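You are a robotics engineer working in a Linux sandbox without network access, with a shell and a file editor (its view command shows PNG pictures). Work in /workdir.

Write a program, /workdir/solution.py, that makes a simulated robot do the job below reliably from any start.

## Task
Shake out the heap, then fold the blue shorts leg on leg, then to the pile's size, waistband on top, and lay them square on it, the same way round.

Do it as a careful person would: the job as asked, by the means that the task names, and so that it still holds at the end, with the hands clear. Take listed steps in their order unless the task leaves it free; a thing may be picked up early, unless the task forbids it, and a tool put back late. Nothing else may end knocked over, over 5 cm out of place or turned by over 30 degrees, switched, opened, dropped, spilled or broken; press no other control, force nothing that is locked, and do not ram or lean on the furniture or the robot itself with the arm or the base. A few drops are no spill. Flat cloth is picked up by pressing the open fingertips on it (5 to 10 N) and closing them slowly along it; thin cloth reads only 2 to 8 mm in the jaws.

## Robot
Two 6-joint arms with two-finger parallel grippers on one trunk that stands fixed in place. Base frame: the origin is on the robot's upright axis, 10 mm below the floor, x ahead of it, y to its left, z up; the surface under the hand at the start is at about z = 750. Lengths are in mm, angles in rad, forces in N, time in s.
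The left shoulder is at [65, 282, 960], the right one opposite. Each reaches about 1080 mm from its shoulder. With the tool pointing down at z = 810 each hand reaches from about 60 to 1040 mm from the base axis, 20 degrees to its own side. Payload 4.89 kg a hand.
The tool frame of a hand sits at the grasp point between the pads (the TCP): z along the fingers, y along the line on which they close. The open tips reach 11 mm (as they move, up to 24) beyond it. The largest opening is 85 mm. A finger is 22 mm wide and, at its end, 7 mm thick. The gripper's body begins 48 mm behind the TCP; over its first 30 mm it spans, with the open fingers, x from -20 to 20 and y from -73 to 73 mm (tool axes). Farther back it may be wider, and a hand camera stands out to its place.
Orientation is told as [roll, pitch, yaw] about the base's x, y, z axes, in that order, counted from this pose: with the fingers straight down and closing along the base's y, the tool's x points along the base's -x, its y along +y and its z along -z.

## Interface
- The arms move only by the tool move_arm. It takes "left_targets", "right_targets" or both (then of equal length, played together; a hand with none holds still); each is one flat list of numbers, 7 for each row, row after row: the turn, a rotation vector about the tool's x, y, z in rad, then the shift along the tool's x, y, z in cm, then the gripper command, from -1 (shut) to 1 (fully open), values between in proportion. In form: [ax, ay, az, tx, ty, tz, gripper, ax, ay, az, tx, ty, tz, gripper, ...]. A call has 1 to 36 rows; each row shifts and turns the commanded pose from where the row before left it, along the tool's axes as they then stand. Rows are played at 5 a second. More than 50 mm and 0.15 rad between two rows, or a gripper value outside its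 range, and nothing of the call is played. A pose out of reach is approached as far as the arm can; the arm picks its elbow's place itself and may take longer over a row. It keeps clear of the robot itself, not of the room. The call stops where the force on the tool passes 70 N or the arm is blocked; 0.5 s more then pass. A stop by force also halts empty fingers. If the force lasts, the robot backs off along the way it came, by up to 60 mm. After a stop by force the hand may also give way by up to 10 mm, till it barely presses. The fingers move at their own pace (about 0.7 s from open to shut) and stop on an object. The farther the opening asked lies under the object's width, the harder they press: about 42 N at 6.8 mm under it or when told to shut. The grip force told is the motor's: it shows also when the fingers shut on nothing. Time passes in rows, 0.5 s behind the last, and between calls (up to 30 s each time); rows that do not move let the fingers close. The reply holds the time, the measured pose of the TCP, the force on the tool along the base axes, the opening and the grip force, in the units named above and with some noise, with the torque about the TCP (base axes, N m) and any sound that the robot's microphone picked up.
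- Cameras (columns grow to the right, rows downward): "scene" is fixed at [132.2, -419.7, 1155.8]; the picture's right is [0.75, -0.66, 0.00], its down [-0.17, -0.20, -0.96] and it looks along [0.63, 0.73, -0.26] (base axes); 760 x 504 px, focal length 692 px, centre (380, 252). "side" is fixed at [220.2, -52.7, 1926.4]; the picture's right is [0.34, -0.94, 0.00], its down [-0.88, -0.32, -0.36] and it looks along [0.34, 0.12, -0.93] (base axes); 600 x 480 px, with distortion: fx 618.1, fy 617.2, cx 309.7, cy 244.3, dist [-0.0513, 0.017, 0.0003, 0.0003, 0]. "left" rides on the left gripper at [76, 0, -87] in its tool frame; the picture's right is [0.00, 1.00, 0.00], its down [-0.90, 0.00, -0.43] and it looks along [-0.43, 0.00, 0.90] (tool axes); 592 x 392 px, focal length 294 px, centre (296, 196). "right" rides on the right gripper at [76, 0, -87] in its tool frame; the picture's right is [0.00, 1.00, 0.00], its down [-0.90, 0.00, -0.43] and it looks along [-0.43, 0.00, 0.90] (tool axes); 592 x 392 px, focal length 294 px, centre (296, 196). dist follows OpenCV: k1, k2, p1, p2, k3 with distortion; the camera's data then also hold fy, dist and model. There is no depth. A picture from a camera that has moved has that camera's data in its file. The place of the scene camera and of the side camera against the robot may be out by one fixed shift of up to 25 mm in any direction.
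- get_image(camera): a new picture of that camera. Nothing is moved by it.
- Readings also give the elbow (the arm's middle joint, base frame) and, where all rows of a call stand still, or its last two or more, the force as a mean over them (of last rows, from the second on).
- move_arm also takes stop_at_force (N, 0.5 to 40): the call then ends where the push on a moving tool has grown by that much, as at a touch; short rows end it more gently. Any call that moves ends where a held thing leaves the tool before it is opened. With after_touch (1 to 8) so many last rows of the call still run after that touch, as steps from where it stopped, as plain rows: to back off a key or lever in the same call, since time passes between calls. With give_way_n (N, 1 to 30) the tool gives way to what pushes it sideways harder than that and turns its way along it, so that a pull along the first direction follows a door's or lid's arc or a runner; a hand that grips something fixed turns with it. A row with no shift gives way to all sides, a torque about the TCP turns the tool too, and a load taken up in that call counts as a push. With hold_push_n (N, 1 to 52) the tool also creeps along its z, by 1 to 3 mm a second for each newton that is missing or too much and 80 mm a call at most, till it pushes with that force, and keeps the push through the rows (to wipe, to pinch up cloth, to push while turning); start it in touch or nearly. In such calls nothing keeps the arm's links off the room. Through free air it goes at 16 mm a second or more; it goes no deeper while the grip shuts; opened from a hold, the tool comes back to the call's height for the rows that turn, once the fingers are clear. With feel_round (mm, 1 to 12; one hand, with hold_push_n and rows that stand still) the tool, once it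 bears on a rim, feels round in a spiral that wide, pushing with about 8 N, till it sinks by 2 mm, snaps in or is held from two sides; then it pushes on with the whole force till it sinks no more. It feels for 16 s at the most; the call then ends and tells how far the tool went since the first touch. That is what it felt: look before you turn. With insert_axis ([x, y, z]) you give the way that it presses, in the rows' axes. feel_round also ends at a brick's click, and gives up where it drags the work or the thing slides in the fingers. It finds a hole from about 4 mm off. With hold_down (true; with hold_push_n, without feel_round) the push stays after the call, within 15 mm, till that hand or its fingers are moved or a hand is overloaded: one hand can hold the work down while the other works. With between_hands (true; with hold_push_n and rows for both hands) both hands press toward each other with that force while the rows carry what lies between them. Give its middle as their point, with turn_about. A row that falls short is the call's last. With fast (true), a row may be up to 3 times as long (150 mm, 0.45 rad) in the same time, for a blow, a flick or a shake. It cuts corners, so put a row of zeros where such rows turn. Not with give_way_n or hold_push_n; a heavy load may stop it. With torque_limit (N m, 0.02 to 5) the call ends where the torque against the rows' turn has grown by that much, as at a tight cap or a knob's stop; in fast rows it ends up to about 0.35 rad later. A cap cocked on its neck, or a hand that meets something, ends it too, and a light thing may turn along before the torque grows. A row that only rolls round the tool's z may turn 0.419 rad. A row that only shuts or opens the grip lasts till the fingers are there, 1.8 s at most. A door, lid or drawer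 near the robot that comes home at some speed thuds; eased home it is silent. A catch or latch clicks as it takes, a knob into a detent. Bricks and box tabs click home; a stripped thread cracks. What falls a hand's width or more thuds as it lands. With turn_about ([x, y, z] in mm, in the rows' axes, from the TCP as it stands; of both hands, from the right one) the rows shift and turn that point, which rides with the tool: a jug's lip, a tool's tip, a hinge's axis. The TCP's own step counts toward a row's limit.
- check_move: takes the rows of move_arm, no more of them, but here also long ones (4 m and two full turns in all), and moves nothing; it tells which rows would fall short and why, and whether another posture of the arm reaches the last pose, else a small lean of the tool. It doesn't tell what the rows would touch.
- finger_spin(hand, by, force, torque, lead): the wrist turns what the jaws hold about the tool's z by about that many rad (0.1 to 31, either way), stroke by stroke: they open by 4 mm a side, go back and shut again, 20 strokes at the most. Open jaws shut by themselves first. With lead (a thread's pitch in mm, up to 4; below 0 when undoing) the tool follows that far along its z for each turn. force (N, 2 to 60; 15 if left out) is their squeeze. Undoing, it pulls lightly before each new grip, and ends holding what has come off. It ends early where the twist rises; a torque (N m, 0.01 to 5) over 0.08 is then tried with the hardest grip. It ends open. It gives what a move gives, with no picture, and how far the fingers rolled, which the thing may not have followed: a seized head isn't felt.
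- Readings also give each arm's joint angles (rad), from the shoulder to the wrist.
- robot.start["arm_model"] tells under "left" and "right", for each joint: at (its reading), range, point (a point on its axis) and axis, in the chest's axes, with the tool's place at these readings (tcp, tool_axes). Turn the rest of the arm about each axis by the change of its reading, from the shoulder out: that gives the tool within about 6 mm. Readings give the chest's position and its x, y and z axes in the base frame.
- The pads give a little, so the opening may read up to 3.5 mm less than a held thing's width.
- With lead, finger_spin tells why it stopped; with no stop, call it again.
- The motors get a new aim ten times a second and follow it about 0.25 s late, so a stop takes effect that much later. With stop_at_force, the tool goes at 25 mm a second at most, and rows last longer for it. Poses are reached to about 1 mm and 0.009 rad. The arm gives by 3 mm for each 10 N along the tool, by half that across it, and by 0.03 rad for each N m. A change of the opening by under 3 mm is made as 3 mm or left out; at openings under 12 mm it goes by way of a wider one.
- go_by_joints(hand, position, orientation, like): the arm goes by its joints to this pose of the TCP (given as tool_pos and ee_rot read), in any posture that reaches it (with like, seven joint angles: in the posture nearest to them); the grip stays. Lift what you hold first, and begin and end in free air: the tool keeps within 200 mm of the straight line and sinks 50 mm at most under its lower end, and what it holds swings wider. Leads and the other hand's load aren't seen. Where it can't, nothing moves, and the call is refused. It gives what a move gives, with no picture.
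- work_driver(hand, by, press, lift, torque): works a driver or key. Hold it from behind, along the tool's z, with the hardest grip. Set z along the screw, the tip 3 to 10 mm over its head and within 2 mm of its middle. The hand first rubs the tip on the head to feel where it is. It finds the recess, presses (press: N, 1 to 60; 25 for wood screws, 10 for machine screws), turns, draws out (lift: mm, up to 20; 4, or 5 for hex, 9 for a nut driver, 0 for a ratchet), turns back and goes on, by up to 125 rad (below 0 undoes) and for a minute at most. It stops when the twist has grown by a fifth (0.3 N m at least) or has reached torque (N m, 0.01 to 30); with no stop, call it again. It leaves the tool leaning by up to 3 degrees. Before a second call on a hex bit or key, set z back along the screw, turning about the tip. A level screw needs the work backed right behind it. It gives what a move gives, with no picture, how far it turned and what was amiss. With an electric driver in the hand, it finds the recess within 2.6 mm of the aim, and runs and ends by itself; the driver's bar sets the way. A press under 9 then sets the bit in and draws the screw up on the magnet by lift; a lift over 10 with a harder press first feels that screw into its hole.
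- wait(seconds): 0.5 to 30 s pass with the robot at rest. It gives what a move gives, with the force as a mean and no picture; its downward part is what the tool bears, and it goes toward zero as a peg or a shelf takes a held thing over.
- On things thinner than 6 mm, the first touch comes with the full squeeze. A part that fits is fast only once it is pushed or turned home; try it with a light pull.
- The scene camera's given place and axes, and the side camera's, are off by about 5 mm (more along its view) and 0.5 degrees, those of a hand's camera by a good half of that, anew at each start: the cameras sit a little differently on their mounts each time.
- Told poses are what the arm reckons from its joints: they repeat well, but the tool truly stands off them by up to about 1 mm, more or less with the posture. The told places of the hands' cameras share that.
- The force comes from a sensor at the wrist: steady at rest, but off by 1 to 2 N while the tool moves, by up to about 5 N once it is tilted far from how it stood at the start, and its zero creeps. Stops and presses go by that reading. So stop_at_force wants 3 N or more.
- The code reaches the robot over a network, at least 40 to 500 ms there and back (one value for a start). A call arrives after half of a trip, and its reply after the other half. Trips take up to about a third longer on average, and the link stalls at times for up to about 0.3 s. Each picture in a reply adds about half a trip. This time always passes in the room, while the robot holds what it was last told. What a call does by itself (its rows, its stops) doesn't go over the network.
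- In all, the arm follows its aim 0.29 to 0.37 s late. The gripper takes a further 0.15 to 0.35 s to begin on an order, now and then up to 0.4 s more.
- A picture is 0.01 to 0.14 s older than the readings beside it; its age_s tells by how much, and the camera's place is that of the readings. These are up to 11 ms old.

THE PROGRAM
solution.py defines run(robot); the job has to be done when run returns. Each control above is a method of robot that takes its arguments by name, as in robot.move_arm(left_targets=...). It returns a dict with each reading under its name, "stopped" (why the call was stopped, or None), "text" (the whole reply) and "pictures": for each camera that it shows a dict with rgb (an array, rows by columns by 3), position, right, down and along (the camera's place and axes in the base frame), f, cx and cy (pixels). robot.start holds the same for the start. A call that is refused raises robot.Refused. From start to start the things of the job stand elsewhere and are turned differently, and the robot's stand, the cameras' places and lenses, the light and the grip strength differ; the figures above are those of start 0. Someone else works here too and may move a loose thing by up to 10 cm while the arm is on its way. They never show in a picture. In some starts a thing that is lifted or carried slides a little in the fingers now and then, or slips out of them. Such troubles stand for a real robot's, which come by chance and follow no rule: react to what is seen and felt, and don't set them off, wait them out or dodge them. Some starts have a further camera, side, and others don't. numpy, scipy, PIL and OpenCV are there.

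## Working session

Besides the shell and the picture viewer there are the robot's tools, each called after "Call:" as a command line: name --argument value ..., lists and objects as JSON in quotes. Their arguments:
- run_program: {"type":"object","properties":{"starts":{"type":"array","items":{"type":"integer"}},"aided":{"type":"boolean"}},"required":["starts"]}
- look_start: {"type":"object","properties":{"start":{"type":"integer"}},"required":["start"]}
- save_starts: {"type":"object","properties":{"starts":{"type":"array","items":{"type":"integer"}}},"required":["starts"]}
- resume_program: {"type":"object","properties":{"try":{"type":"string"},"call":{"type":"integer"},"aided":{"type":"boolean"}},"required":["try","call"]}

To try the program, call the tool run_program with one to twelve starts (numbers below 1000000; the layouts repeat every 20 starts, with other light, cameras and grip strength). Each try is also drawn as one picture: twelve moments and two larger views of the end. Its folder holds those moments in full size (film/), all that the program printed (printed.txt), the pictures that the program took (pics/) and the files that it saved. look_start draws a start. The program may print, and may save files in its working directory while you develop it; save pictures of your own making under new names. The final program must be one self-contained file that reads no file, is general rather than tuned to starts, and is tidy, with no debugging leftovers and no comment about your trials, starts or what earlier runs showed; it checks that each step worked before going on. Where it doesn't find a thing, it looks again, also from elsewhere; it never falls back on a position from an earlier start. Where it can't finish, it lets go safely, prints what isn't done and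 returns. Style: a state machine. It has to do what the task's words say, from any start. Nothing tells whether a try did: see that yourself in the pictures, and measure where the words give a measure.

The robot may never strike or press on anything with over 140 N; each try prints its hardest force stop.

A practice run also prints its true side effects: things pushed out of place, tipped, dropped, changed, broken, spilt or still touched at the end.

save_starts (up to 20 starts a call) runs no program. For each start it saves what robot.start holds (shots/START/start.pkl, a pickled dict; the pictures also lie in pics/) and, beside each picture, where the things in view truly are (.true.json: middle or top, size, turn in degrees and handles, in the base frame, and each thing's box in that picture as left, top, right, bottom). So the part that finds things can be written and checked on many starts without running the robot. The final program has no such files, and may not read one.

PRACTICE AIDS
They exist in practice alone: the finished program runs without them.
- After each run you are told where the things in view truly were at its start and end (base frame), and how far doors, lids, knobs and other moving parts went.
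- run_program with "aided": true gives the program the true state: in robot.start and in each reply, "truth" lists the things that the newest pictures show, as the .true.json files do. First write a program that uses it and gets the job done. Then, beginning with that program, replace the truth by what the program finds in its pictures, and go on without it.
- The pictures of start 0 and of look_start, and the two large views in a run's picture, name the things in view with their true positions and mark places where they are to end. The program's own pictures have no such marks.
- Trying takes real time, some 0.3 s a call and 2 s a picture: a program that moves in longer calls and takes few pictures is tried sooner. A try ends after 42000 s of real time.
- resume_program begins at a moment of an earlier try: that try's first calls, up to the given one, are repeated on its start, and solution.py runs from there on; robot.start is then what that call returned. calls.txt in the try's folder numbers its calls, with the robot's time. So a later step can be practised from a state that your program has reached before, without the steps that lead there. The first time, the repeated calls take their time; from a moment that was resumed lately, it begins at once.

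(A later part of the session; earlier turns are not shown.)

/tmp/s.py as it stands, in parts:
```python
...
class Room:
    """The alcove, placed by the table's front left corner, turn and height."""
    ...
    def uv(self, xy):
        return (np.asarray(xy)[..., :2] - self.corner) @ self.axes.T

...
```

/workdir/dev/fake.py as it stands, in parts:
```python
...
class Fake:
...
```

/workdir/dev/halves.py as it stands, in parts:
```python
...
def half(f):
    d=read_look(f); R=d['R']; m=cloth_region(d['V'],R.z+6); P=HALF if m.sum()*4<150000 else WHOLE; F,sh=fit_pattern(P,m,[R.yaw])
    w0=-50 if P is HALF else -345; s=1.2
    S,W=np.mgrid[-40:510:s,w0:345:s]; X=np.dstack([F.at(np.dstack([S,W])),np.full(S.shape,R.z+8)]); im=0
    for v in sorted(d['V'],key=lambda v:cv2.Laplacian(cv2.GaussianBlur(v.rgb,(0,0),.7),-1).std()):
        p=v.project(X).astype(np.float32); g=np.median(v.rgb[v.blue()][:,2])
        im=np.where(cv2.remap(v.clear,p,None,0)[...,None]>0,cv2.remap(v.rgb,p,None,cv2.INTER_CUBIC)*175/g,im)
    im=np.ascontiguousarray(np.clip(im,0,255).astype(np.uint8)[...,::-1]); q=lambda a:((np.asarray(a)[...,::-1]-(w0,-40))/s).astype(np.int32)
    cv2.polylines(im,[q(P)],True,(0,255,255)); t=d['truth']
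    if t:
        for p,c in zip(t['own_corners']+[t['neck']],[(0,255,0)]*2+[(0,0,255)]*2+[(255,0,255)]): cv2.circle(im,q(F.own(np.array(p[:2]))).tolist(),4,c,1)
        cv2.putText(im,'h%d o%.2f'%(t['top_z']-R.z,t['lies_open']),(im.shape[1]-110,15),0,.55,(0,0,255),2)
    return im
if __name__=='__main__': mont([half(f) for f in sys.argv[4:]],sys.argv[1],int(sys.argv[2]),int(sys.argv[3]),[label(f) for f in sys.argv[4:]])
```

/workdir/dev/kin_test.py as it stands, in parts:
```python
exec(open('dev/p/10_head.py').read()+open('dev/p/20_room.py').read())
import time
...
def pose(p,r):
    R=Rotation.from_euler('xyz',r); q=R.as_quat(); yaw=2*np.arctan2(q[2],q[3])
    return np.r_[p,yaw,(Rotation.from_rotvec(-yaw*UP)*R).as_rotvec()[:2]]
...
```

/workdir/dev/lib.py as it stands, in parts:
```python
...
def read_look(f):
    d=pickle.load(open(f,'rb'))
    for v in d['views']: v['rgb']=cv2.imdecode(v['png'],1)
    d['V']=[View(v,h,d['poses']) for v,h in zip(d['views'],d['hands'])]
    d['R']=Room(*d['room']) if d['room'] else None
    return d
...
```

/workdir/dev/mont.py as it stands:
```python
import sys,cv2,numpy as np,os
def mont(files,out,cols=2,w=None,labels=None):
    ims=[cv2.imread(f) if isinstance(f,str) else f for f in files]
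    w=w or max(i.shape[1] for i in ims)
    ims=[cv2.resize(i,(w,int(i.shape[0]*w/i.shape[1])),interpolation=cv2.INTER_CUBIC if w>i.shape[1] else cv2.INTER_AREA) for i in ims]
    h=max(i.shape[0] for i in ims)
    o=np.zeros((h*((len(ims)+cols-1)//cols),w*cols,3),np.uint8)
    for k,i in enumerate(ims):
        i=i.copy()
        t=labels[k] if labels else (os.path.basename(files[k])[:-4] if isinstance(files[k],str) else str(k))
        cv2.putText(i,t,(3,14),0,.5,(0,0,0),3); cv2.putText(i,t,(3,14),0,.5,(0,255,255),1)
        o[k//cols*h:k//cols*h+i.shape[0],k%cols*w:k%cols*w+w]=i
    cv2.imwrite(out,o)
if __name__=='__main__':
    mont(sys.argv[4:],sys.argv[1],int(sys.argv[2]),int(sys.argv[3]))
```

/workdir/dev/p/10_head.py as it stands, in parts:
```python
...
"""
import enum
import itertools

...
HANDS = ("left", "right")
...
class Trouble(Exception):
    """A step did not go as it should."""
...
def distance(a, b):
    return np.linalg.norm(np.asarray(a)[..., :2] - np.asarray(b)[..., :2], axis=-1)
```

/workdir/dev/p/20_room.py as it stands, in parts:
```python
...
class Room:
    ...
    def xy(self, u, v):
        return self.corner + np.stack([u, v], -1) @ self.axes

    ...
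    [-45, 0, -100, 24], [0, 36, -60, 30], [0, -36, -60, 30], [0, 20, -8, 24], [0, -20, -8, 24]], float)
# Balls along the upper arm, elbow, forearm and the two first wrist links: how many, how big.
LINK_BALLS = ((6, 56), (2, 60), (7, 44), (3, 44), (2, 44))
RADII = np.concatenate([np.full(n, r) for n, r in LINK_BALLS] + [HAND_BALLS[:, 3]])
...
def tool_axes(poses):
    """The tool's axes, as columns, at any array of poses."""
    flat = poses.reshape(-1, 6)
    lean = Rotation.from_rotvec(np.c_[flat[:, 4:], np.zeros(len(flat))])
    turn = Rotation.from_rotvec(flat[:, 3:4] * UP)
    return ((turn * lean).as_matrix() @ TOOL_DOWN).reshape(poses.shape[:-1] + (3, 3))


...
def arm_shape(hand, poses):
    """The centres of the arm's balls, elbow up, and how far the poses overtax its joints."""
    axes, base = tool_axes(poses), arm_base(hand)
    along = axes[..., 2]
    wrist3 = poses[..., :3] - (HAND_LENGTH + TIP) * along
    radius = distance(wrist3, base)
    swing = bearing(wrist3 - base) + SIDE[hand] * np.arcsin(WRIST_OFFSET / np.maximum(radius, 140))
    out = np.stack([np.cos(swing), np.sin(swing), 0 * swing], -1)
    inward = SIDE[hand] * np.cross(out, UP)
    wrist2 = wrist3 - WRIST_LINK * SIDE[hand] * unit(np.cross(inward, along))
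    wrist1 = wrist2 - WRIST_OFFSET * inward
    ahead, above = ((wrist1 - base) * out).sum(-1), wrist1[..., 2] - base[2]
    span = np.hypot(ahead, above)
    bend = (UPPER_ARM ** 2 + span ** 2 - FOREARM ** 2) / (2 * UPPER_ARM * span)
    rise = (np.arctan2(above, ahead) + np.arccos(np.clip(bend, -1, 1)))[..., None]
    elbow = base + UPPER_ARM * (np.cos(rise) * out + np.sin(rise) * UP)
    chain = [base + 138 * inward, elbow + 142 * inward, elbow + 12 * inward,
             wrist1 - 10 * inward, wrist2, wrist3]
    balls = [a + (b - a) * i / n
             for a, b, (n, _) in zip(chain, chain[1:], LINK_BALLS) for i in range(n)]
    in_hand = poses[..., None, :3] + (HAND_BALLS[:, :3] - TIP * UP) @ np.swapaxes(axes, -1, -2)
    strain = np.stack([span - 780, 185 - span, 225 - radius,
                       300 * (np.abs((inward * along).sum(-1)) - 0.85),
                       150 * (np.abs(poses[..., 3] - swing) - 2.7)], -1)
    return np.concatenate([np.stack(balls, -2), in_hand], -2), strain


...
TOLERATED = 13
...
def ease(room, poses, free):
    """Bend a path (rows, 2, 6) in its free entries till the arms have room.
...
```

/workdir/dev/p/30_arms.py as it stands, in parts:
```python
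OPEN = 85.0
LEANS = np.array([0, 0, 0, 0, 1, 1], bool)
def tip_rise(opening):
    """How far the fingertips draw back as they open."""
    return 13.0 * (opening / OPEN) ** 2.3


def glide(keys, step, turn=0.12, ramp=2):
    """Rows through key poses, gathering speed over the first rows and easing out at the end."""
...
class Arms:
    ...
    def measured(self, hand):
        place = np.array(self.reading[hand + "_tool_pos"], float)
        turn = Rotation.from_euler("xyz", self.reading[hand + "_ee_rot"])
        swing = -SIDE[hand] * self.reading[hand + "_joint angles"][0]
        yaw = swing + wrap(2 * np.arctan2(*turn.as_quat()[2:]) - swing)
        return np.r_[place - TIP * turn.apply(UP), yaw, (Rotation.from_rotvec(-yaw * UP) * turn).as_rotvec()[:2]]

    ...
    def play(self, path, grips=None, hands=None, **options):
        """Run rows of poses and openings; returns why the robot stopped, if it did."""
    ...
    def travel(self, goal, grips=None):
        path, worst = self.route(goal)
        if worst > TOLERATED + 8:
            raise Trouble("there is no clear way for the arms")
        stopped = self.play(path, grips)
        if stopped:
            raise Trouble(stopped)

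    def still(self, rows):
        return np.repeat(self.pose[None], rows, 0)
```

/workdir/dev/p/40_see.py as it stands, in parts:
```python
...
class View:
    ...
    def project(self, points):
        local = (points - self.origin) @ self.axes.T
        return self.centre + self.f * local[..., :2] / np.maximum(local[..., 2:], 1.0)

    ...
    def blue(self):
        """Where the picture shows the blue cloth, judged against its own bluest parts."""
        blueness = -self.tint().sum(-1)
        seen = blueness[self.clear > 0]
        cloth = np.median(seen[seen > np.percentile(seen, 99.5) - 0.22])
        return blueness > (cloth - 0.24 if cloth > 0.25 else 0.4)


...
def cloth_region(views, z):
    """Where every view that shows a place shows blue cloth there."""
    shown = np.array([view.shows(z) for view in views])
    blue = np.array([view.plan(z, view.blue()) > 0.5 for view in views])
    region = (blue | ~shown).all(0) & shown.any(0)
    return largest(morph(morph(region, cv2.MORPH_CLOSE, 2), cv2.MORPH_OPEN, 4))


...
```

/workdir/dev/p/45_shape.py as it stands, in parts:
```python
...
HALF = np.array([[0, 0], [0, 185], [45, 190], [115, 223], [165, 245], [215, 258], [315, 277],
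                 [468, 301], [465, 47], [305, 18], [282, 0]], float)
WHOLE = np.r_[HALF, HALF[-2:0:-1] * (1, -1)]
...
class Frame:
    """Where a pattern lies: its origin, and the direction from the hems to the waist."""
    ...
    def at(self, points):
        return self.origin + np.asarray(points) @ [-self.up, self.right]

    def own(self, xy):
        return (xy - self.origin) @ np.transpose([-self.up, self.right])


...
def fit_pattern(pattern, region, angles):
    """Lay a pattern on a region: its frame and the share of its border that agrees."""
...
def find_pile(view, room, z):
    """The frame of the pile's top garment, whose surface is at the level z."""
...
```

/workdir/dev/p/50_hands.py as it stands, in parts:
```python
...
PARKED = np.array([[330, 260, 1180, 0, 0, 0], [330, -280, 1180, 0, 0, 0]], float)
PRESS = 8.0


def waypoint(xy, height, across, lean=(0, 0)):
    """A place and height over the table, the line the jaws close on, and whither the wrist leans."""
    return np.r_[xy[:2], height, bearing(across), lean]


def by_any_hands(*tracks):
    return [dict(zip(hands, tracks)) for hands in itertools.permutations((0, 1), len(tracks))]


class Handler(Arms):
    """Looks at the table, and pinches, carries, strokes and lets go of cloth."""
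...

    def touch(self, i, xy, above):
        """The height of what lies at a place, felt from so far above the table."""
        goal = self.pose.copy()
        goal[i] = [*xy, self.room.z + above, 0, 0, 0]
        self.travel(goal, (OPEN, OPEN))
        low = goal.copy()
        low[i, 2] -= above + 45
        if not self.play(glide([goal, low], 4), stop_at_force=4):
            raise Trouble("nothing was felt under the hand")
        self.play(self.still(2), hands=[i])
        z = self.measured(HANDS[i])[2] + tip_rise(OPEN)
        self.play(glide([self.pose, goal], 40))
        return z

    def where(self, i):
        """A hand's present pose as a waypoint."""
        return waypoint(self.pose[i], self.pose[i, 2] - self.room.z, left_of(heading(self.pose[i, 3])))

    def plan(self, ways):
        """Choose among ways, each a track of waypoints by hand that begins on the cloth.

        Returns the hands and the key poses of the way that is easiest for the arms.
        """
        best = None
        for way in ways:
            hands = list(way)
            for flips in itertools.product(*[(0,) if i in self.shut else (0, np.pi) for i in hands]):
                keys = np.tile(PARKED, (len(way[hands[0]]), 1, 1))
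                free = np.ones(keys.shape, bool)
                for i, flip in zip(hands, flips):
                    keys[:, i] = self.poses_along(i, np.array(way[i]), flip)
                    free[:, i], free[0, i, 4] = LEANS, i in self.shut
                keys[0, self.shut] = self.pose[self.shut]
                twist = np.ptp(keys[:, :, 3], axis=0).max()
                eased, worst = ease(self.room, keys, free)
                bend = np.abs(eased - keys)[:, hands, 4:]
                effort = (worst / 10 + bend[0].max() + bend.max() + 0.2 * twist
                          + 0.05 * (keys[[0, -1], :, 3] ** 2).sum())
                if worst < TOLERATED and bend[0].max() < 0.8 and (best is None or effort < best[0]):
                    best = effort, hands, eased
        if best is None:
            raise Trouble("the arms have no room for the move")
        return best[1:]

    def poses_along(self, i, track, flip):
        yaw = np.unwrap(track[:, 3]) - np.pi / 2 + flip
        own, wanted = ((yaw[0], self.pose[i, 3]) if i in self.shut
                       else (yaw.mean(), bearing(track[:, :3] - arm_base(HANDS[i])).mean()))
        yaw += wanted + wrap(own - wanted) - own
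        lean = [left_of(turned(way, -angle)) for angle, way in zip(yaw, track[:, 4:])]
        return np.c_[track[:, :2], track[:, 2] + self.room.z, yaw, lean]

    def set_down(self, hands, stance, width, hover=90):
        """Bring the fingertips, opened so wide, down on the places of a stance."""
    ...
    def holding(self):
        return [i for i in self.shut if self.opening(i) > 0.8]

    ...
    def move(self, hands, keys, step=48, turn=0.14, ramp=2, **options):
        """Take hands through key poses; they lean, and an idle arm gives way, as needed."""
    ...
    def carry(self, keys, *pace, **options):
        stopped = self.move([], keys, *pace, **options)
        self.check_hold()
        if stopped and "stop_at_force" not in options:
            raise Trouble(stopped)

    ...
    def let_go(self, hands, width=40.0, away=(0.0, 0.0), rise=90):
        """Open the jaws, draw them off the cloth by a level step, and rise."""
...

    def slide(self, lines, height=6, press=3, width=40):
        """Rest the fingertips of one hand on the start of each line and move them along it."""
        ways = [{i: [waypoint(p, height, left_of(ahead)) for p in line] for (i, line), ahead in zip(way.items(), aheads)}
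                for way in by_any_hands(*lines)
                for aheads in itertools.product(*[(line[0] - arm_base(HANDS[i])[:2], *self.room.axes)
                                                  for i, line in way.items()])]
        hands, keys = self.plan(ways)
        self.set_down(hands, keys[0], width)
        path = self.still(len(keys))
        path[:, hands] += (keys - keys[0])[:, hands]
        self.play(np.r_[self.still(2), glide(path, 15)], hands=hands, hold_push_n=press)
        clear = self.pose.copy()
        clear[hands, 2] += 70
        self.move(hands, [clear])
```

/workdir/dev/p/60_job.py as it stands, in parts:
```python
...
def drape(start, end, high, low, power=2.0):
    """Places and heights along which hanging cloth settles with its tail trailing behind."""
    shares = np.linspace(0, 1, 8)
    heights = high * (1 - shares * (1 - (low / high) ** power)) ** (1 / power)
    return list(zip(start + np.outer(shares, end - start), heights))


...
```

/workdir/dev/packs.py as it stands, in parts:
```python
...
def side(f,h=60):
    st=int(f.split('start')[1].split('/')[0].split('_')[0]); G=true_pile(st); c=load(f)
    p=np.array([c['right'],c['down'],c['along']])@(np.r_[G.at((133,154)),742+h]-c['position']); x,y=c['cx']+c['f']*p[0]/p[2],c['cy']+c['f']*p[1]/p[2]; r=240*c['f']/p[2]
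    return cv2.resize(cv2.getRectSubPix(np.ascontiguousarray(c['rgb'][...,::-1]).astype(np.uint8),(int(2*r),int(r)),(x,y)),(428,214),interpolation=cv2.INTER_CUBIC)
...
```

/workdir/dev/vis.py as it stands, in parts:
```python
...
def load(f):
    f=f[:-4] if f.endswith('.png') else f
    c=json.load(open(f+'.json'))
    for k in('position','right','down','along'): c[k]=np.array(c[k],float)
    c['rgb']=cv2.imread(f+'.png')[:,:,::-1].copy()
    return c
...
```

View /workdir/v/a.png

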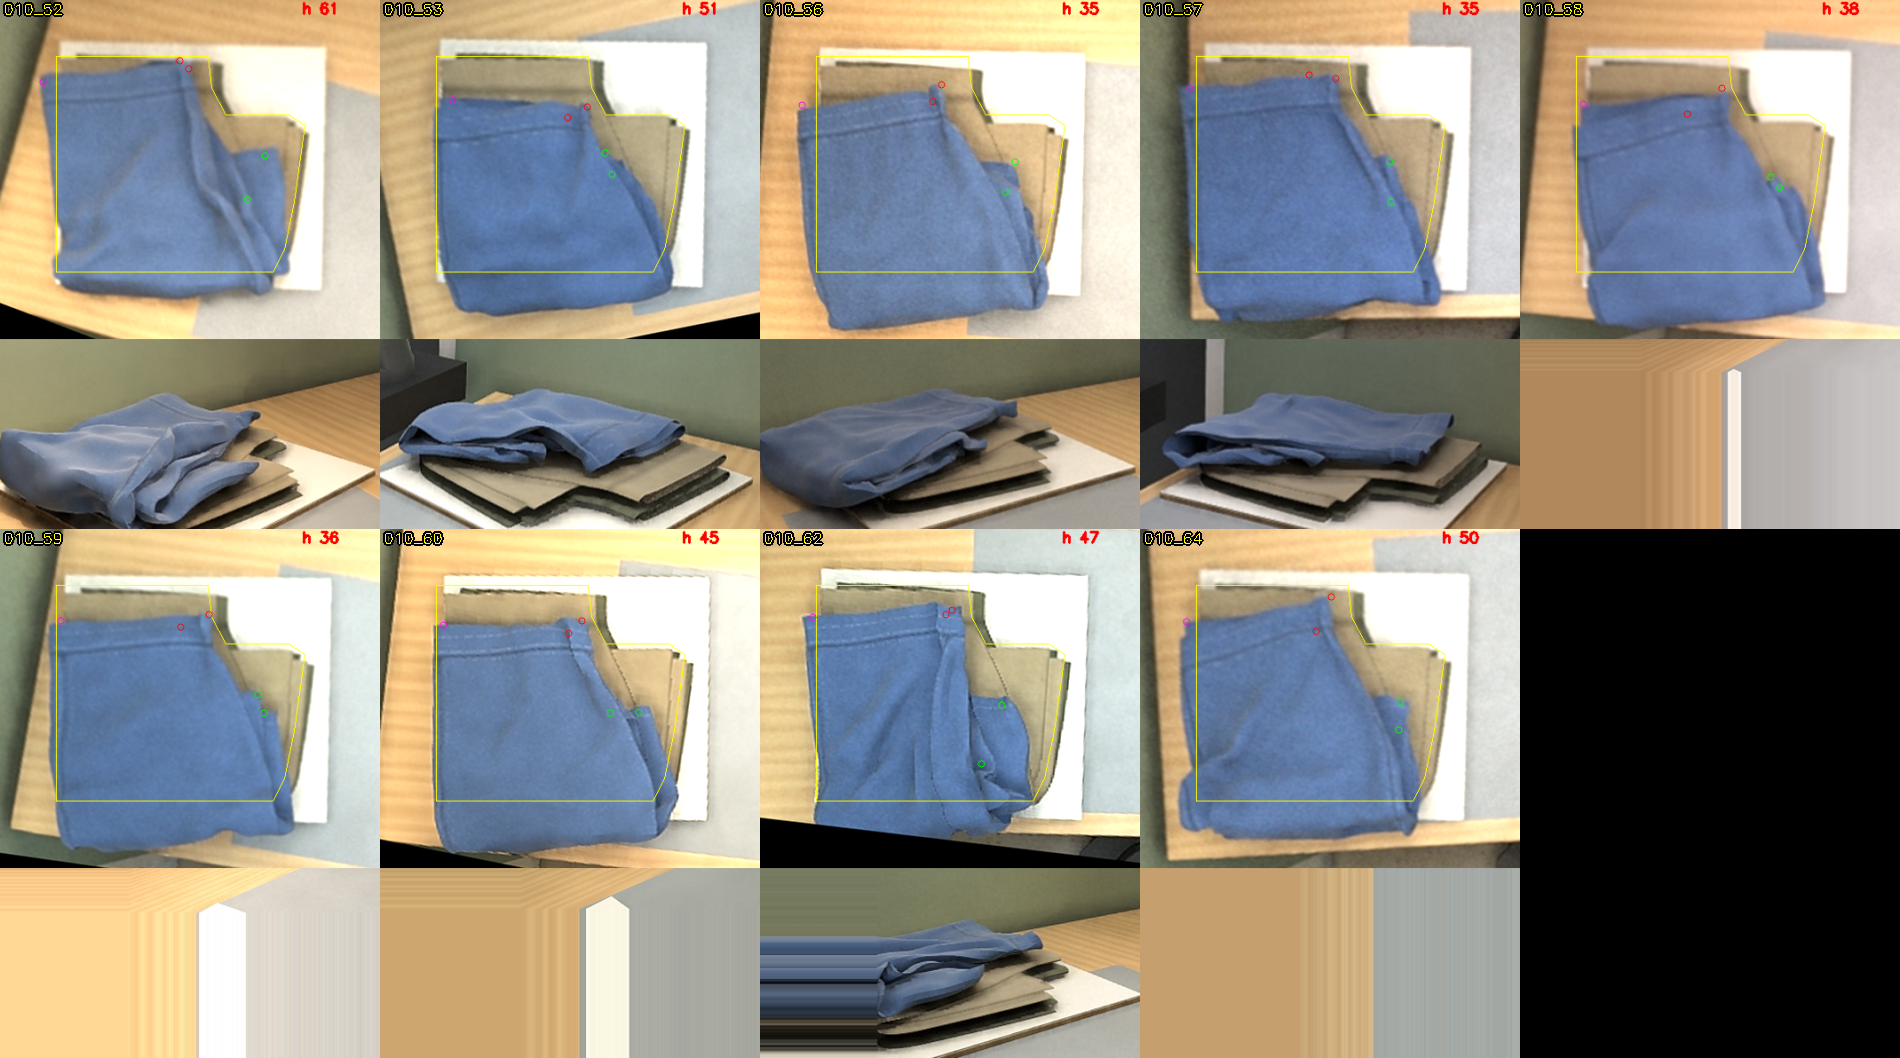

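```bash
cd /workdir/dev; cat zoom.py halves.py; cat > flats.py <<'E'
"""flats.py OUT COLS W pkls: looks in the fitted frame of the whole pattern"""
from lib import *
def flat(f):
    d=read_look(f); R=d['R']; m=cloth_region(d['V'],R.z+3); half=m.sum()*4<140000
    P0=HALF if half else WHOLE
    F,sh=fit_pattern(P0,m,[R.yaw])
    v=max(d['V'],key=lambda v:cv2.Laplacian(cv2.GaussianBlur(v.rgb,(0,0),.7),-1).std())
    S,W=np.mgrid[-40:510:1.1,(-40 if half else -340):340:1.1]; P=np.dstack([F.at(np.dstack([S,W])),np.full(S.shape,R.z+5)])
    g=np.median(v.rgb[v.blue()][:,2])
    im=np.ascontiguousarray(np.clip((cv2.remap(v.rgb,v.project(P).astype(np.float32),None,cv2.INTER_CUBIC)/g).clip(0)**1.5*175,0,255).astype(np.uint8)[...,::-1])
    o=np.array([40 if half else 340,40])
    for p in P0: cv2.circle(im,((p[::-1]+o)/1.1).astype(int).tolist(),2,(0,255,255),-1)
    t=d['truth']
    if t:
        for p,c in zip(t['own_corners']+[t['neck']],[(0,255,0)]*2+[(0,0,255)]*2+[(255,0,255)]): cv2.circle(im,((F.own(np.array(p[:2]))[::-1]+o)/1.1).astype(int).tolist(),4,c,1)
        cv2.putText(im,'h%d %.2f'%(t['top_z']-R.z,sh),(im.shape[1]-130,18),0,.65,(0,0,255),2)
    return im
if __name__=='__main__':
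    fs=sys.argv[4:]
    mont([flat(f) for f in fs],sys.argv[1],int(sys.argv[2]),int(sys.argv[3]),[f.split('start')[1].replace('look','')[:-4] for f in fs])
E
r=../runs/010_start; python3 flats.py ../v/a.png 4 480 ${r}52/look{10,11}.pkl ${r}53/look{08,09}.pkl ${r}54/look{09,10}.pkl ${r}62/look{15,16}.pkl ${r}60/look{17,18}.pkl ${r}64/look{10,11}.pkl;  python3 flats.py ../v/b.png 6 310 ${r}52/look12.pkl ${r}53/look10.pkl ${r}54/look11.pkl ${r}62/look17.pkl ${r}60/look19.pkl ${r}64/look12.pkl
```

```text
"""zoom.py OUT COLS W pkls: contrast-raised top views of the lane, in room axes"""
from lib import *
def lane(d,box=(-20,780,380,1180),s=1.5,h=4,marks=True):
    R=d['R']; V=sorted(d['V'],key=lambda v:-cv2.Laplacian(cv2.GaussianBlur(v.rgb,(0,0),.7),-1).std())
    v=V[0]; g=np.median(v.rgb[v.blue()][:,2]) if v.blue().any() else 150
    im=uvmap(v,R,h,*box,s,gain=165/g)
    t=d['truth']
    if t and marks:
        for p,c in zip(t['own_corners']+[t['neck']],[(0,255,0)]*2+[(0,0,255)]*2+[(255,0,255)]): cv2.circle(im,lpx(R,p,box,s),4,c,1)
    for p in d.get('marks',[]): cv2.drawMarker(im,lpx(R,p,box,s),(0,255,255),0,10)
    return im
def lpx(R,p,box=(-20,780,380,1180),s=1.5):
    u,v=R.uv(p); return int((v-box[2])/s),int((box[1]-u)/s)
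def label(f): return f.split('runs/')[1].replace('_start','_').replace('look','')[:-4]
if __name__=='__main__':
    fs=sys.argv[4:]
    mont([lane(read_look(f)) for f in fs],sys.argv[1],int(sys.argv[2]),int(sys.argv[3]),[label(f) for f in fs])
"""halves.py OUT COLS W pkls: half-folded (or flat) shorts in the fitted frame with the pattern"""
from lib import *
from zoom import label
def half(f):
    d=read_look(f); R=d['R']; m=cloth_region(d['V'],R.z+6); P=HALF if m.sum()*4<150000 else WHOLE; F,sh=fit_pattern(P,m,[R.yaw])
    w0=-50 if P is HALF else -345; s=1.2
    S,W=np.mgrid[-40:510:s,w0:345:s]; X=np.dstack([F.at(np.dstack([S,W])),np.full(S.shape,R.z+8)]); im=0
    for v in sorted(d['V'],key=lambda v:cv2.Laplacian(cv2.GaussianBlur(v.rgb,(0,0),.7),-1).std()):
        p=v.project(X).astype(np.float32); g=np.median(v.rgb[v.blue()][:,2])
        im=np.where(cv2.remap(v.clear,p,None,0)[...,None]>0,cv2.remap(v.rgb,p,None,cv2.INTER_CUBIC)*175/g,im)
    im=np.ascontiguousarray(np.clip(im,0,255).astype(np.uint8)[...,::-1]); q=lambda a:((np.asarray(a)[...,::-1]-(w0,-40))/s).astype(np.int32)
    cv2.polylines(im,[q(P)],True,(0,255,255)); t=d['truth']
    if t:
        for p,c in zip(t['own_corners']+[t['neck']],[(0,255,0)]*2+[(0,0,255)]*2+[(255,0,255)]): cv2.circle(im,q(F.own(np.array(p[:2]))).tolist(),4,c,1)
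        cv2.putText(im,'h%d o%.2f'%(t['top_z']-R.z,t['lies_open']),(im.shape[1]-110,15),0,.55,(0,0,255),2)
    return im
if __name__=='__main__': mont([half(f) for f in sys.argv[4:]],sys.argv[1],int(sys.argv[2]),int(sys.argv[3]),[label(f) for f in sys.argv[4:]])
```

View /workdir/v/a.png

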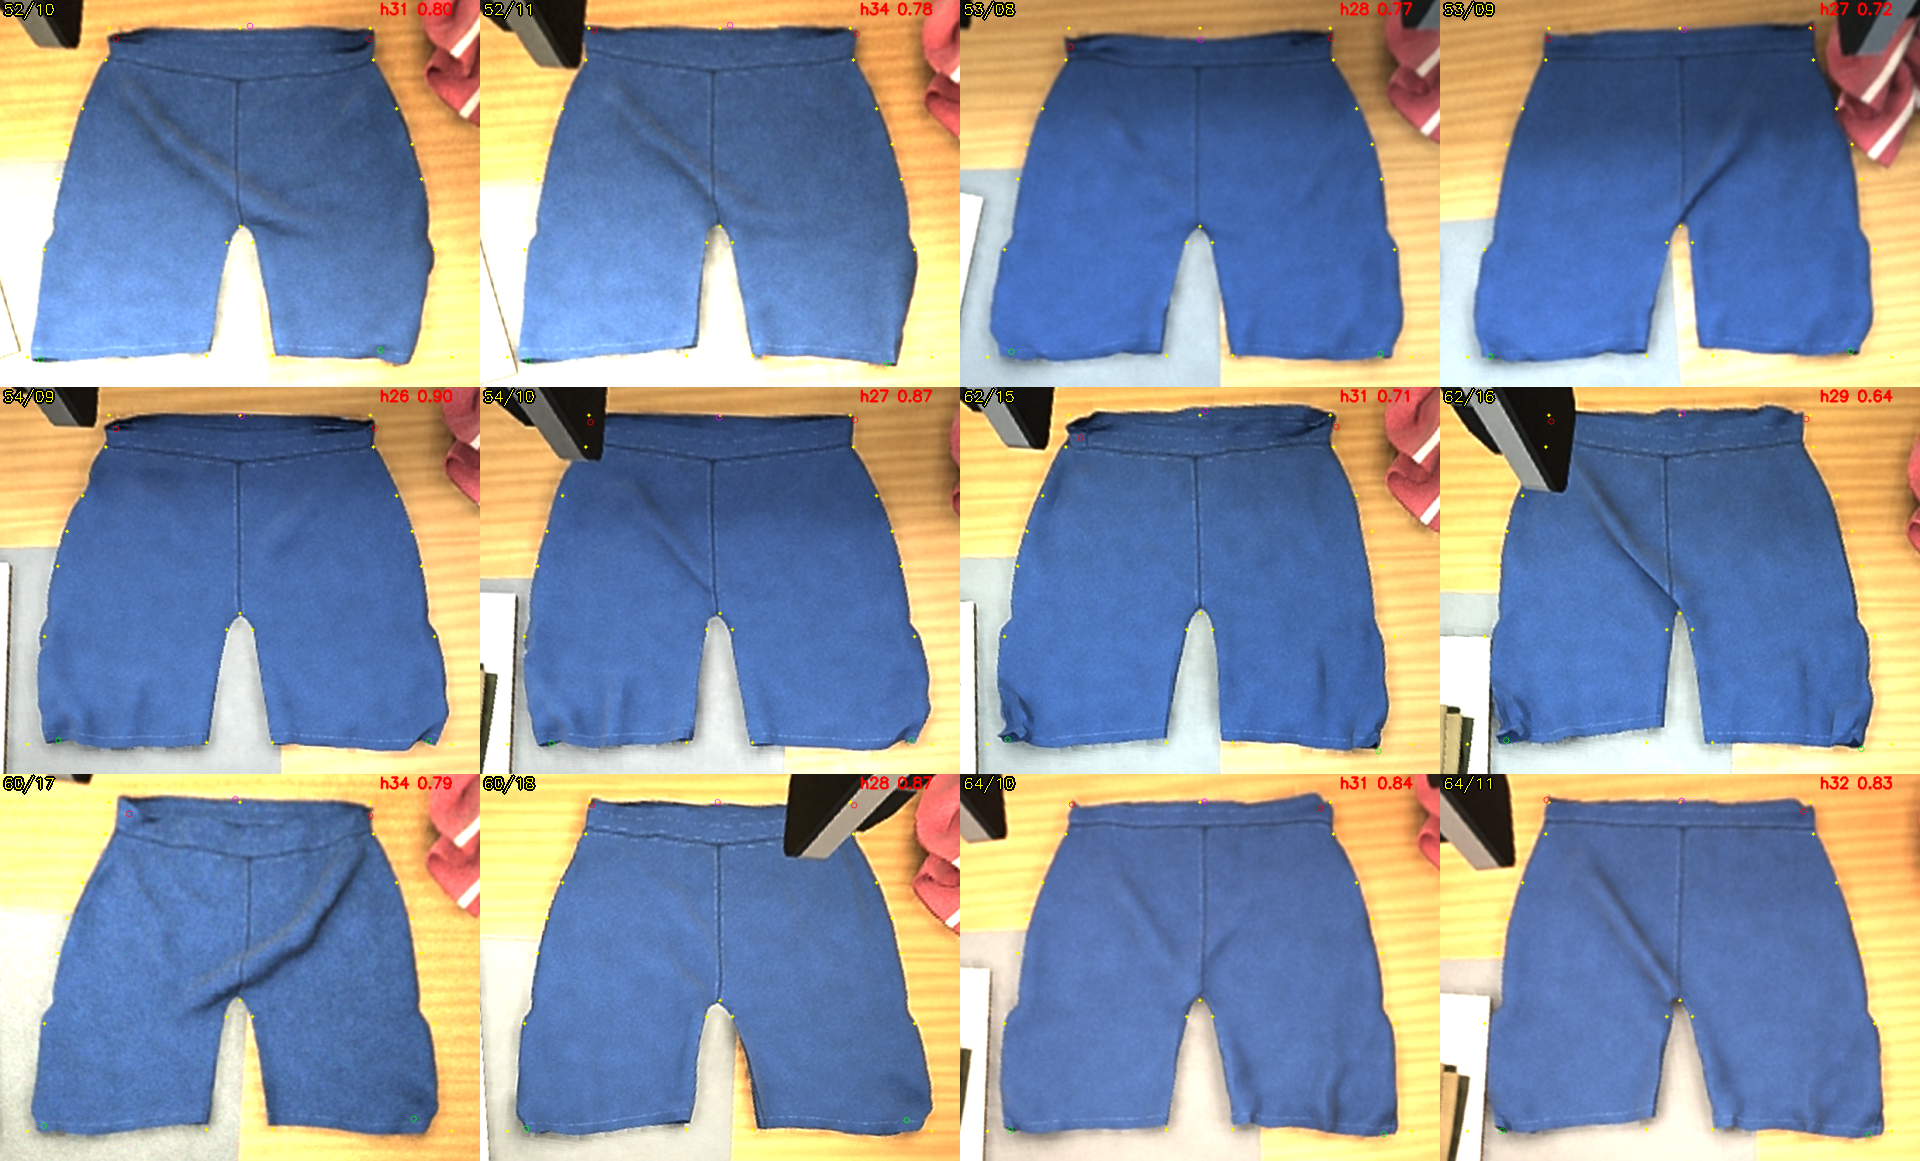

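View /workdir/v/b.png

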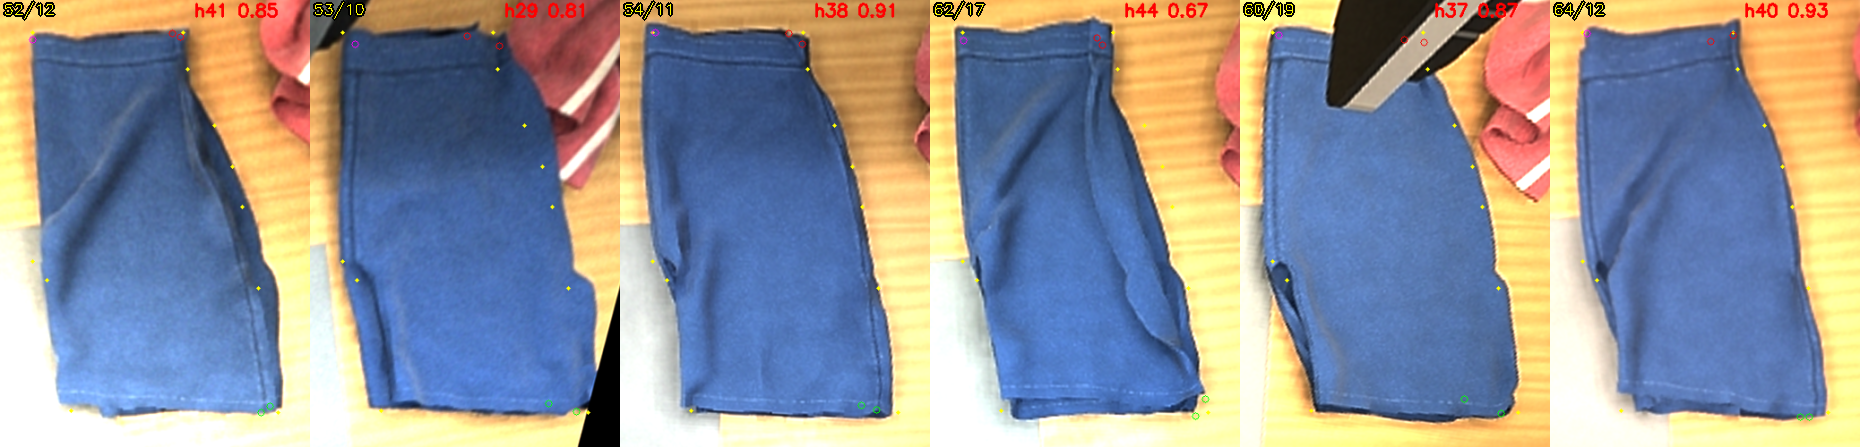

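```bash
cd /workdir/dev; python3 - <<'E'
from lib import *
for s in (57,59,62):
    f=sorted(glob.glob(f'../runs/010_start{s}/look*.pkl'))[-1]
    print(pickle.load(open(f,'rb'))['truth'])
print([t for t in json.load(open(glob.glob('../shots/17/pics/*side.true.json')[0]))['things'] if 'fold' in t['name'] or 'towel' in t['name']])
E
ls ../runs/010_start57; tail -22 ../runs/010_start57/log.txt | cut -c1-200; grep -A3 STOP ../runs/010_start54/log.txt | grep -i -A3 forearm | cut -c1-250
```

```text
{'name': 'blue shorts', 'centre': [429.0, 429.0, 784.0], 'corners': [[604.0, 553.0, 790.0], [311.0, 548.0, 756.0], [308.0, 264.0, 784.0], [598.0, 361.0, 803.0]], 'top_z': 814.0, 'own_corners': [[438.0, 309.0, 780.0], [487.0, 305.0, 784.0], [605.0, 393.0, 787.0], [597.0, 360.0, 793.0]], 'lies_open': 0.31, 'neck': [603.0, 541.0, 803.0]}
{'name': 'blue shorts', 'centre': [374.0, 443.0, 791.0], 'corners': [[509.0, 597.0, 793.0], [238.0, 534.0, 779.0], [298.0, 266.0, 788.0], [546.0, 395.0, 792.0]], 'top_z': 820.0, 'own_corners': [[435.0, 315.0, 784.0], [457.0, 326.0, 784.0], [526.0, 433.0, 784.0], [546.0, 400.0, 801.0]], 'lies_open': 0.31, 'neck': [513.0, 581.0, 795.0]}
{'name': 'blue shorts', 'centre': [327.0, 415.0, 800.0], 'corners': [[469.0, 567.0, 805.0], [212.0, 513.0, 782.0], [279.0, 261.0, 796.0], [508.0, 378.0, 800.0]], 'top_z': 837.0, 'own_corners': [[315.0, 331.0, 791.0], [391.0, 315.0, 791.0], [493.0, 397.0, 798.0], [500.0, 391.0, 819.0]], 'lies_open': 0.28, 'neck': [470.0, 561.0, 812.0]}
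[{'name': 'folded shorts', 'centre': [493.0, 390.0, 779.0], 'size': [317.0, 278.0, 16.0], 'yaw': -96.0, 'tilt': 0, 'foot_top_z': [771.0, 787.0], 'box': [-2, 142, 105, 360]}, {'name': 'folded shorts', 'centre': [484.0, 378.0, 763.0], 'size': [317.0, 278.0, 16.0], 'yaw': -99.0, 'tilt': 0, 'foot_top_z': [752.0, 773.0], 'box': [11, 166, 113, 362]}]
calls.txt
film
film.png
log.txt
look01.pkl
look02.pkl
look03.pkl
look04.pkl
look05.pkl
look06.pkl
look07.pkl
look08.pkl
look09.pkl
look10.pkl
look11.pkl
look12.pkl
pics
printed.txt
solution.py
#113 t304.7 w3009 n6   | l [440, -391, 870] F[0.1, -0.1, -0.5] o30.0 | r [842, -333, 870] F[-0.5, 0.4, -0.5] o30.0
      T [[414, -385, 752], [428, -362, 753], [893, -296, 746], [886, -322, 754], [902, -139, 761]] 0.5 765.0
STATE FOLD_ONTO_PILE
#114 t308.1 w3012 n12 {'fast': True}  | l [418, 169, 1376] F[0.6, 0.1, -0.2] o85.2 | r [422, -172, 1377] F[0.6, 0.5, -0.6] o85.2
LOOK 11 call 116
FIT 0.8676427
#117 t313.3 w3018 n10 {'fast': True}  | l [630, -146, 852] F[-0.1, -0.5, -0.2] o85.2 | r [617, -312, 853] F[-0.7, 0.8, 0.2] o85.2
#118 t315.4 w3024 n6   | l [631, -145, 762] F[-0.2, -0.7, 0.1] o85.2 | r [617, -312, 763] F[-0.3, 0.6, 0.0] o85.2
#119 t321.7 w3108 n6 {'hold_push_n': 10}  | l [632, -146, 767] F[1.7, 0.2, 10.3] o10.4 | r [618, -312, 767] F[-1.4, 3.5, 9.8] o7.2
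      T [[449, -373, 762], [456, -358, 753], [869, -289, 747], [857, -316, 756], [874, -136, 764]] 0.42 782.0
#120 t328.2 w3192 n28   | l [652, 483, 1081] F[-0.7, -2.1, -0.5] o10.0 | r [631, 322, 1075] F[-0.5, 2.7, -0.9] o6.8
      T [[599, 299, 877], [635, 293, 875], [656, 388, 800], [665, 348, 818], [712, 516, 824]] 0.1 1090.0
#122 t332.9 w3257 n17   | l [390, 511, 822] F[-0.6, -4.2, 8.6] o10.0 | r [362, 348, 814] F[0.1, 4.2, 6.6] o6.8
      T [[438, 309, 780], [487, 304, 782], [608, 392, 785], [603, 356, 792], [607, 538, 803]] 0.29 839.0
#123 t335.5 w3301 n1   | l [390, 511, 824] F[-0.6, -0.3, 0.1] o44.8 | r [362, 348, 816] F[-0.2, 0.1, 0.2] o44.8
      T [[438, 309, 780], [487, 304, 781], [608, 392, 785], [603, 356, 792], [607, 538, 803]] 0.29 838.0
#124 t337.6 w3326 n6   | l [363, 516, 902] F[-0.4, -0.4, -0.4] o44.8 | r [334, 349, 900] F[-0.7, 0.9, -0.5] o44.8
      T [[438, 309, 780], [487, 305, 784], [605, 393, 787], [597, 360, 793], [603, 541, 803]] 0.31 814.0
STATE SQUARE_UP
#125 t340.7 w3328 n11 {'fast': True}  | l [421, 169, 1378] F[-0.1, 0.1, -0.5] o84.8 | r [424, -168, 1378] F[0.2, 0.9, -0.6] o84.8
LOOK 12 call 127
PACKET [ 26.68 -17.82] [324.41 295.57]
#119 t357.7 w3546 n27  STOP stopped in row 27 (left hand): the arm was blocked (forearm on somethi | l [572, 553, 1108] F[-0.2, -3.4, -0.8] o6.9 | r [572, 384, 1101] F[1.8, 3.9, -2.8] o6.3 the left forearm leant on something, up to 41 N stops so far:
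      T [[541, 358, 915], [566, 374, 903], [602, 421, 838], [618, 404, 856], [629, 573, 844]] 0.1 1120.0
TROUBLE stopped in row 27 (left hand): the arm was blocked (forearm on something outside); the commanded pose is now the measured one @ ['fold_onto_pile', 'carry']
STATE RECOVER
```

```bash
cd /workdir/dev; grep -n -B6 -A10 hold_down e*.py | cut -c1-220 | head -60; python3 - <<'E'
from lib import *
rooms={}
for d in glob.glob('../runs/009*')+glob.glob('../runs/010*'):
    s=int(d.split('start')[1]); L=read_look(d+'/look02.pkl'); P=find_pile(L['V'][0],L['R'],L['R'].z+42)[0]
    rooms[s%20]=(L['room'],(*P.origin,P.angle))
pickle.dump(rooms,open('layouts.pkl','wb'))
for k,(r,p) in sorted(rooms.items()):
    R=Room(*r); P=Frame(*p); print(k,R.corner.round(),round(R.yaw,2),R.uv(P.at([(0,0),(267,0),(267,308)])).round().ravel(),round(P.angle-R.yaw,2))
E
```

```text
0 [204. 645.] 0.08 [323.  88.  58. 122.  98. 427.] 0.13
1 [303. 473.] -0.07 [375. 106. 108. 102. 102. 410.] -0.02
2 [199. 653.] 0.09 [300. 123.  33. 128.  39. 436.] 0.02
3 [292. 604.] -0.07 [317.  65.  59. 136. 141. 433.] 0.27
4 [301. 619.] -0.08 [334.  80.  67.  64.  48. 371.] -0.06
5 [205. 648.] 0.06 [343.  87.  76.  88.  77. 396.] 0.01
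6 [234. 633.] -0.01 [383.  92. 118.  61.  83. 367.] -0.11
7 [323. 541.] -0.09 [398. 125. 135.  80.  82. 383.] -0.17
8 [213. 575.] 0.07 [372. 113. 107.  80.  70. 386.] -0.12
9 [342. 548.] -0.12 [355. 113.  89.  98.  72. 406.] -0.06
10 [251. 627.] -0.04 [323.  60.  56.  60.  55. 368.] -0.0
11 [213. 602.] 0.1 [308.  73.  42. 102.  76. 408.] 0.11
12 [204. 649.] 0.08 [321.  54.  64. 127. 149. 423.] 0.28
13 [218. 588.] 0.0 [387. 133. 125.  83.  67. 385.] -0.19
14 [209. 669.] 0.03 [356.  87.  89.  81.  83. 389.] -0.02
15 [213. 582.] 0.01 [311.  54.  44.  56.  47. 364.] 0.01
16 [226. 619.] -0.0 [359.  90.  93. 110. 116. 417.] 0.08
17 [320. 601.] -0.1 [326.  44.  59.  42.  57. 350.] -0.0
18 [274. 587.] -0.06 [333.  86.  67. 106.  91. 414.] 0.08
19 [253. 637.] -0.04 [299.  39.  36.  85.  89. 389.] 0.17
```

```bash
cd /workdir/dev; cp -r p p_010; python3 - <<'E'
import re
def sub(f,a,b):
    s=open(f).read(); assert s.count(a)==1,(f,a,s.count(a)); open(f,'w').write(s.replace(a,b))
f='p/20_room.py'
sub(f,'''# Balls along the upper arm, elbow, forearm and the two first wrist links: how many, how big.
LINK_BALLS = ((6, 56), (2, 60), (7, 44), (3, 44), (2, 44))''','''# Balls along the upper arm, elbow, forearm, wrist motor and two wrist links: how many, how big.
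LINK_BALLS = ((6, 56), (2, 60), (7, 44), (1, 44), (4, 44), (2, 44))''')
sub(f,"wrist1 - 10 * inward, wrist2, wrist3]","wrist1 - 10 * inward, wrist1 - 42 * inward, wrist2, wrist3]")
f='p/50_hands.py'
s=open(f).read()
a=s.index('    def touch('); b=s.index('    def where(')
s=s[:a]+'''    def touch(self, i, xy, above):
        """The height of what lies at a place, felt from so far above the table."""
        goal, idle = self.pose.copy(), np.arange(2)[:, None] != i
        goal[i] = [*xy, self.room.z + above, 0, 0, 0]
        goal = ease(self.room, goal[None], idle | LEANS & (np.arange(6) == 5))[0][0]
        self.travel(goal, (OPEN, OPEN))
        low = goal.copy()
        low[i, 2] -= above + 45
        if not self.play(glide([goal, low], 4), stop_at_force=4):
            raise Trouble("nothing was felt under the hand")
        self.play(self.still(2), hands=[i])
        z = self.measured(HANDS[i])[2] + tip_rise(OPEN)
        self.play(glide([self.pose, goal], 40))
        return z

'''+s[b:]
a=s.index('    def plan('); b=s.index('    def poses_along(')
s=s[:a]+'''    def plan(self, *choices):
        """Find the easiest way of the first choice that the arms have room for.

        A choice is a list of ways, and a way gives some hands a track of waypoints that begins
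        on the cloth.  Returns those hands and the key poses of both arms.
        """
        for ways in choices:
            rated = [self.rate(way, flips) for way in ways
                     for flips in itertools.product(*[(0,) if i in self.shut else (0, np.pi) for i in way])]
            effort, hands, keys = min(rated, key=lambda rating: rating[0])
            if effort < np.inf:
                return hands, keys
        raise Trouble("the arms have no room for the move")

    def rate(self, way, flips):
        """The effort, hands and key poses of a way, with the hands turned about or not."""
        hands = list(way)
        keys = np.tile(PARKED, (len(way[hands[0]]), 1, 1))
        free = np.ones(keys.shape, bool)
        for i, flip in zip(hands, flips):
            keys[:, i] = self.poses_along(i, np.array(way[i]), flip)
            free[:, i], free[0, i, 4] = LEANS, i in self.shut
        keys[0, self.shut] = self.pose[self.shut]
        eased, worst = ease(self.room, keys, free)
        bend = np.abs(eased - keys)[:, hands, 4:]
        if worst > TOLERATED or np.abs(eased[0, [i for i in hands if i not in self.shut], 5]).max(initial=0) > 0.85:
            return np.inf, hands, eased
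        twist = 0.2 * np.ptp(keys[:, :, 3], axis=0).max() + 0.05 * (keys[[0, -1], :, 3] ** 2).sum()
        return worst / 10 + bend[0].max() + bend.max() + twist, hands, eased

'''+s[b:]
a=s.index('    def slide(')
s=s[:a]+'''    def gather(self):
        """Bring two hands that hold the cloth together, so that it hangs slack."""
        goal = self.pose.copy()
        goal[:, :2] += (goal - goal[::-1])[:, :2] * min(220 / distance(*goal) - 1, 0) / 2
        self.carry([goal], 30)

    def put_down(self):
        """Lower what the hands hold onto the free part of the table, and let go of it."""
        hands, low = self.shut, self.pose.copy()
        if self.holding() and low[hands, 2].max() > self.room.z + 100:
            middle = low[hands, :2].mean(0)
            low[hands, :2] += self.room.xy(*np.clip(self.room.uv(middle), *FREE_AREA)) - middle
            over = low.copy()
            over[hands, 2], low[hands, 2] = np.minimum(low[hands, 2], self.room.z + 380), self.room.z + 70
            with contextlib.suppress(Trouble):
                self.move([], [over, low], 40)
        if hands:
            self.let_go(hands, 60, rise=70 * (self.pose[hands, 2] < self.room.z + 150))

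    def slide(self, lines, level, press, width=24):
        """Rest the fingertips of one hand on the start of each line and draw them along it.

        A hand whose line has no length holds the cloth down meanwhile.
        """
        hands, keys = self.plan([{i: [waypoint(place, level + 8, across) for place in line]
                                  for (i, line), across in zip(way.items(), jaws)}
                                 for way in by_any_hands(*lines)
                                 for jaws in itertools.product(self.room.axes, repeat=len(lines))])
        self.set_down(hands, keys[0], width, 70)
        resting = [i for i, line in zip(hands, lines) if not distance(*line)]
        moving = [i for i in hands if i not in resting]
        if resting:
            self.play(self.still(3), hands=resting, hold_push_n=PRESS, hold_down=True)
        path = self.still(2)
        path[:, moving] += (keys - keys[0])[:, moving]
        self.play(np.r_[self.still(3), glide(path, 15)], hands=moving, hold_push_n=press)
        clear = self.pose.copy()
        clear[hands, 2] += 70
        self.move(hands, [clear])
'''
s=s.replace('PRESS = 8.0\n','PRESS = 8.0\nFREE_AREA = ((330, 640), (400, 780))\n')
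open(f,'w').write(s)
sub('p/10_head.py','import enum\n','import contextlib\nimport enum\n')
E
cat > t12.py <<'E'
"""left-hand lean needed along the lay on the pile"""
from lib import *
import fake
L=pickle.load(open('layouts.pkl','rb'))
for k,(r,p) in sorted(L.items()):
    A=Handler(fake.Fake(0)); R=A.room=Room(*r); pile=Frame(*p); frame=Frame(*R.xy(550,745),R.yaw); top=42; out=''
    for wl in (40,60,80):
      for side in (0,.4):
        profile = [(frame, 270, 14, 0), (frame, 250, 150, 0), (frame, 200, 350, 0), (pile, 0, top + 300, 0),
                   *((pile, s[0], top + h, 0.6 * max(1 - h / 160, 0)) for s, h in drape(np.array([-40.0]), np.array([205.0]), 270, 16))]
        try:
            hands, keys = A.plan([{i: [waypoint(on.at((s, w)), height, on.up, -lean * on.up+side*(1-i)*on.right) for on, s, height, lean in profile] for i, w in enumerate((wl, 248))}])
            w=-tool_axes(keys)[...,:2,2]@pile.right
            out+=' %d/%d/%d,%d'%tuple(np.round(10*np.r_[w[0,0],w[4,0],w[-1,0],w[4,1]]))
        except Trouble: out+=' -------'
      out+=' |'
    print(k,out)
E
time python3 t12.py
```

```text
0  -1/3/3,1 -1/3/5,1 | -1/3/2,1 -1/3/4,1 | -3/2/2,1 -3/2/4,1 |
1  -1/4/4,2 -1/4/4,2 | -2/3/4,2 -2/3/4,2 | -4/3/3,3 -3/3/3,2 |
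2  -2/2/0,1 -1/2/2,1 | -3/1/0,1 -1/1/2,1 | -3/0/0,1 -3/1/3,0 |
3  0/4/4,1 0/4/5,1 | -1/4/3,1 -1/4/4,1 | ------- ------- |
4  -4/4/3,1 ------- | -1/3/2,1 -1/3/3,2 | ------- ------- |
5  -1/3/2,2 -1/3/3,2 | -3/2/2,2 -1/3/3,2 | -3/2/1,2 -3/2/3,2 |
6  -2/3/3,2 -1/3/3,2 | -5/2/2,1 ------- | -5/2/1,2 ------- |
7  -2/3/5,2 0/3/5,0 | -1/2/4,1 -1/2/4,1 | -2/1/3,2 -2/2/3,2 |
8  0/3/4,1 0/3/4,1 | -1/2/3,1 -1/3/3,1 | -2/2/2,2 -2/2/3,2 |
9  0/3/3,0 0/3/4,0 | -1/2/2,1 -1/2/3,1 | -2/2/2,2 -2/2/3,2 |
10  ------- ------- | ------- ------- | ------- ------- |
11  ------- 0/5/5,1 | ------- -1/4/5,2 | ------- ------- |
12  -1/5/4,1 -1/5/6,1 | -1/4/4,1 -1/4/5,2 | -3/3/3,1 -2/3/5,2 |
13  0/2/3,0 0/3/3,0 | -1/2/2,0 -1/2/2,0 | -3/1/1,1 -2/1/2,1 |
14  -1/3/1,2 0/3/3,2 | -3/2/1,2 -3/2/2,2 | -5/1/0,2 -5/1/1,2 |
15  ------- ------- | ------- ------- | ------- ------- |
16  0/3/3,1 0/4/4,1 | -1/3/2,1 -1/3/4,1 | -3/2/2,1 -3/2/3,1 |
17  ------- ------- | ------- ------- | ------- ------- |
18  0/4/3,1 0/4/4,1 | -1/3/3,1 -1/3/4,1 | ------- -6/2/2,4 |
19  ------- ------- | ------- ------- | ------- ------- |
real	0m29.862s
user	0m59.245s
sys	0m0.068s
```

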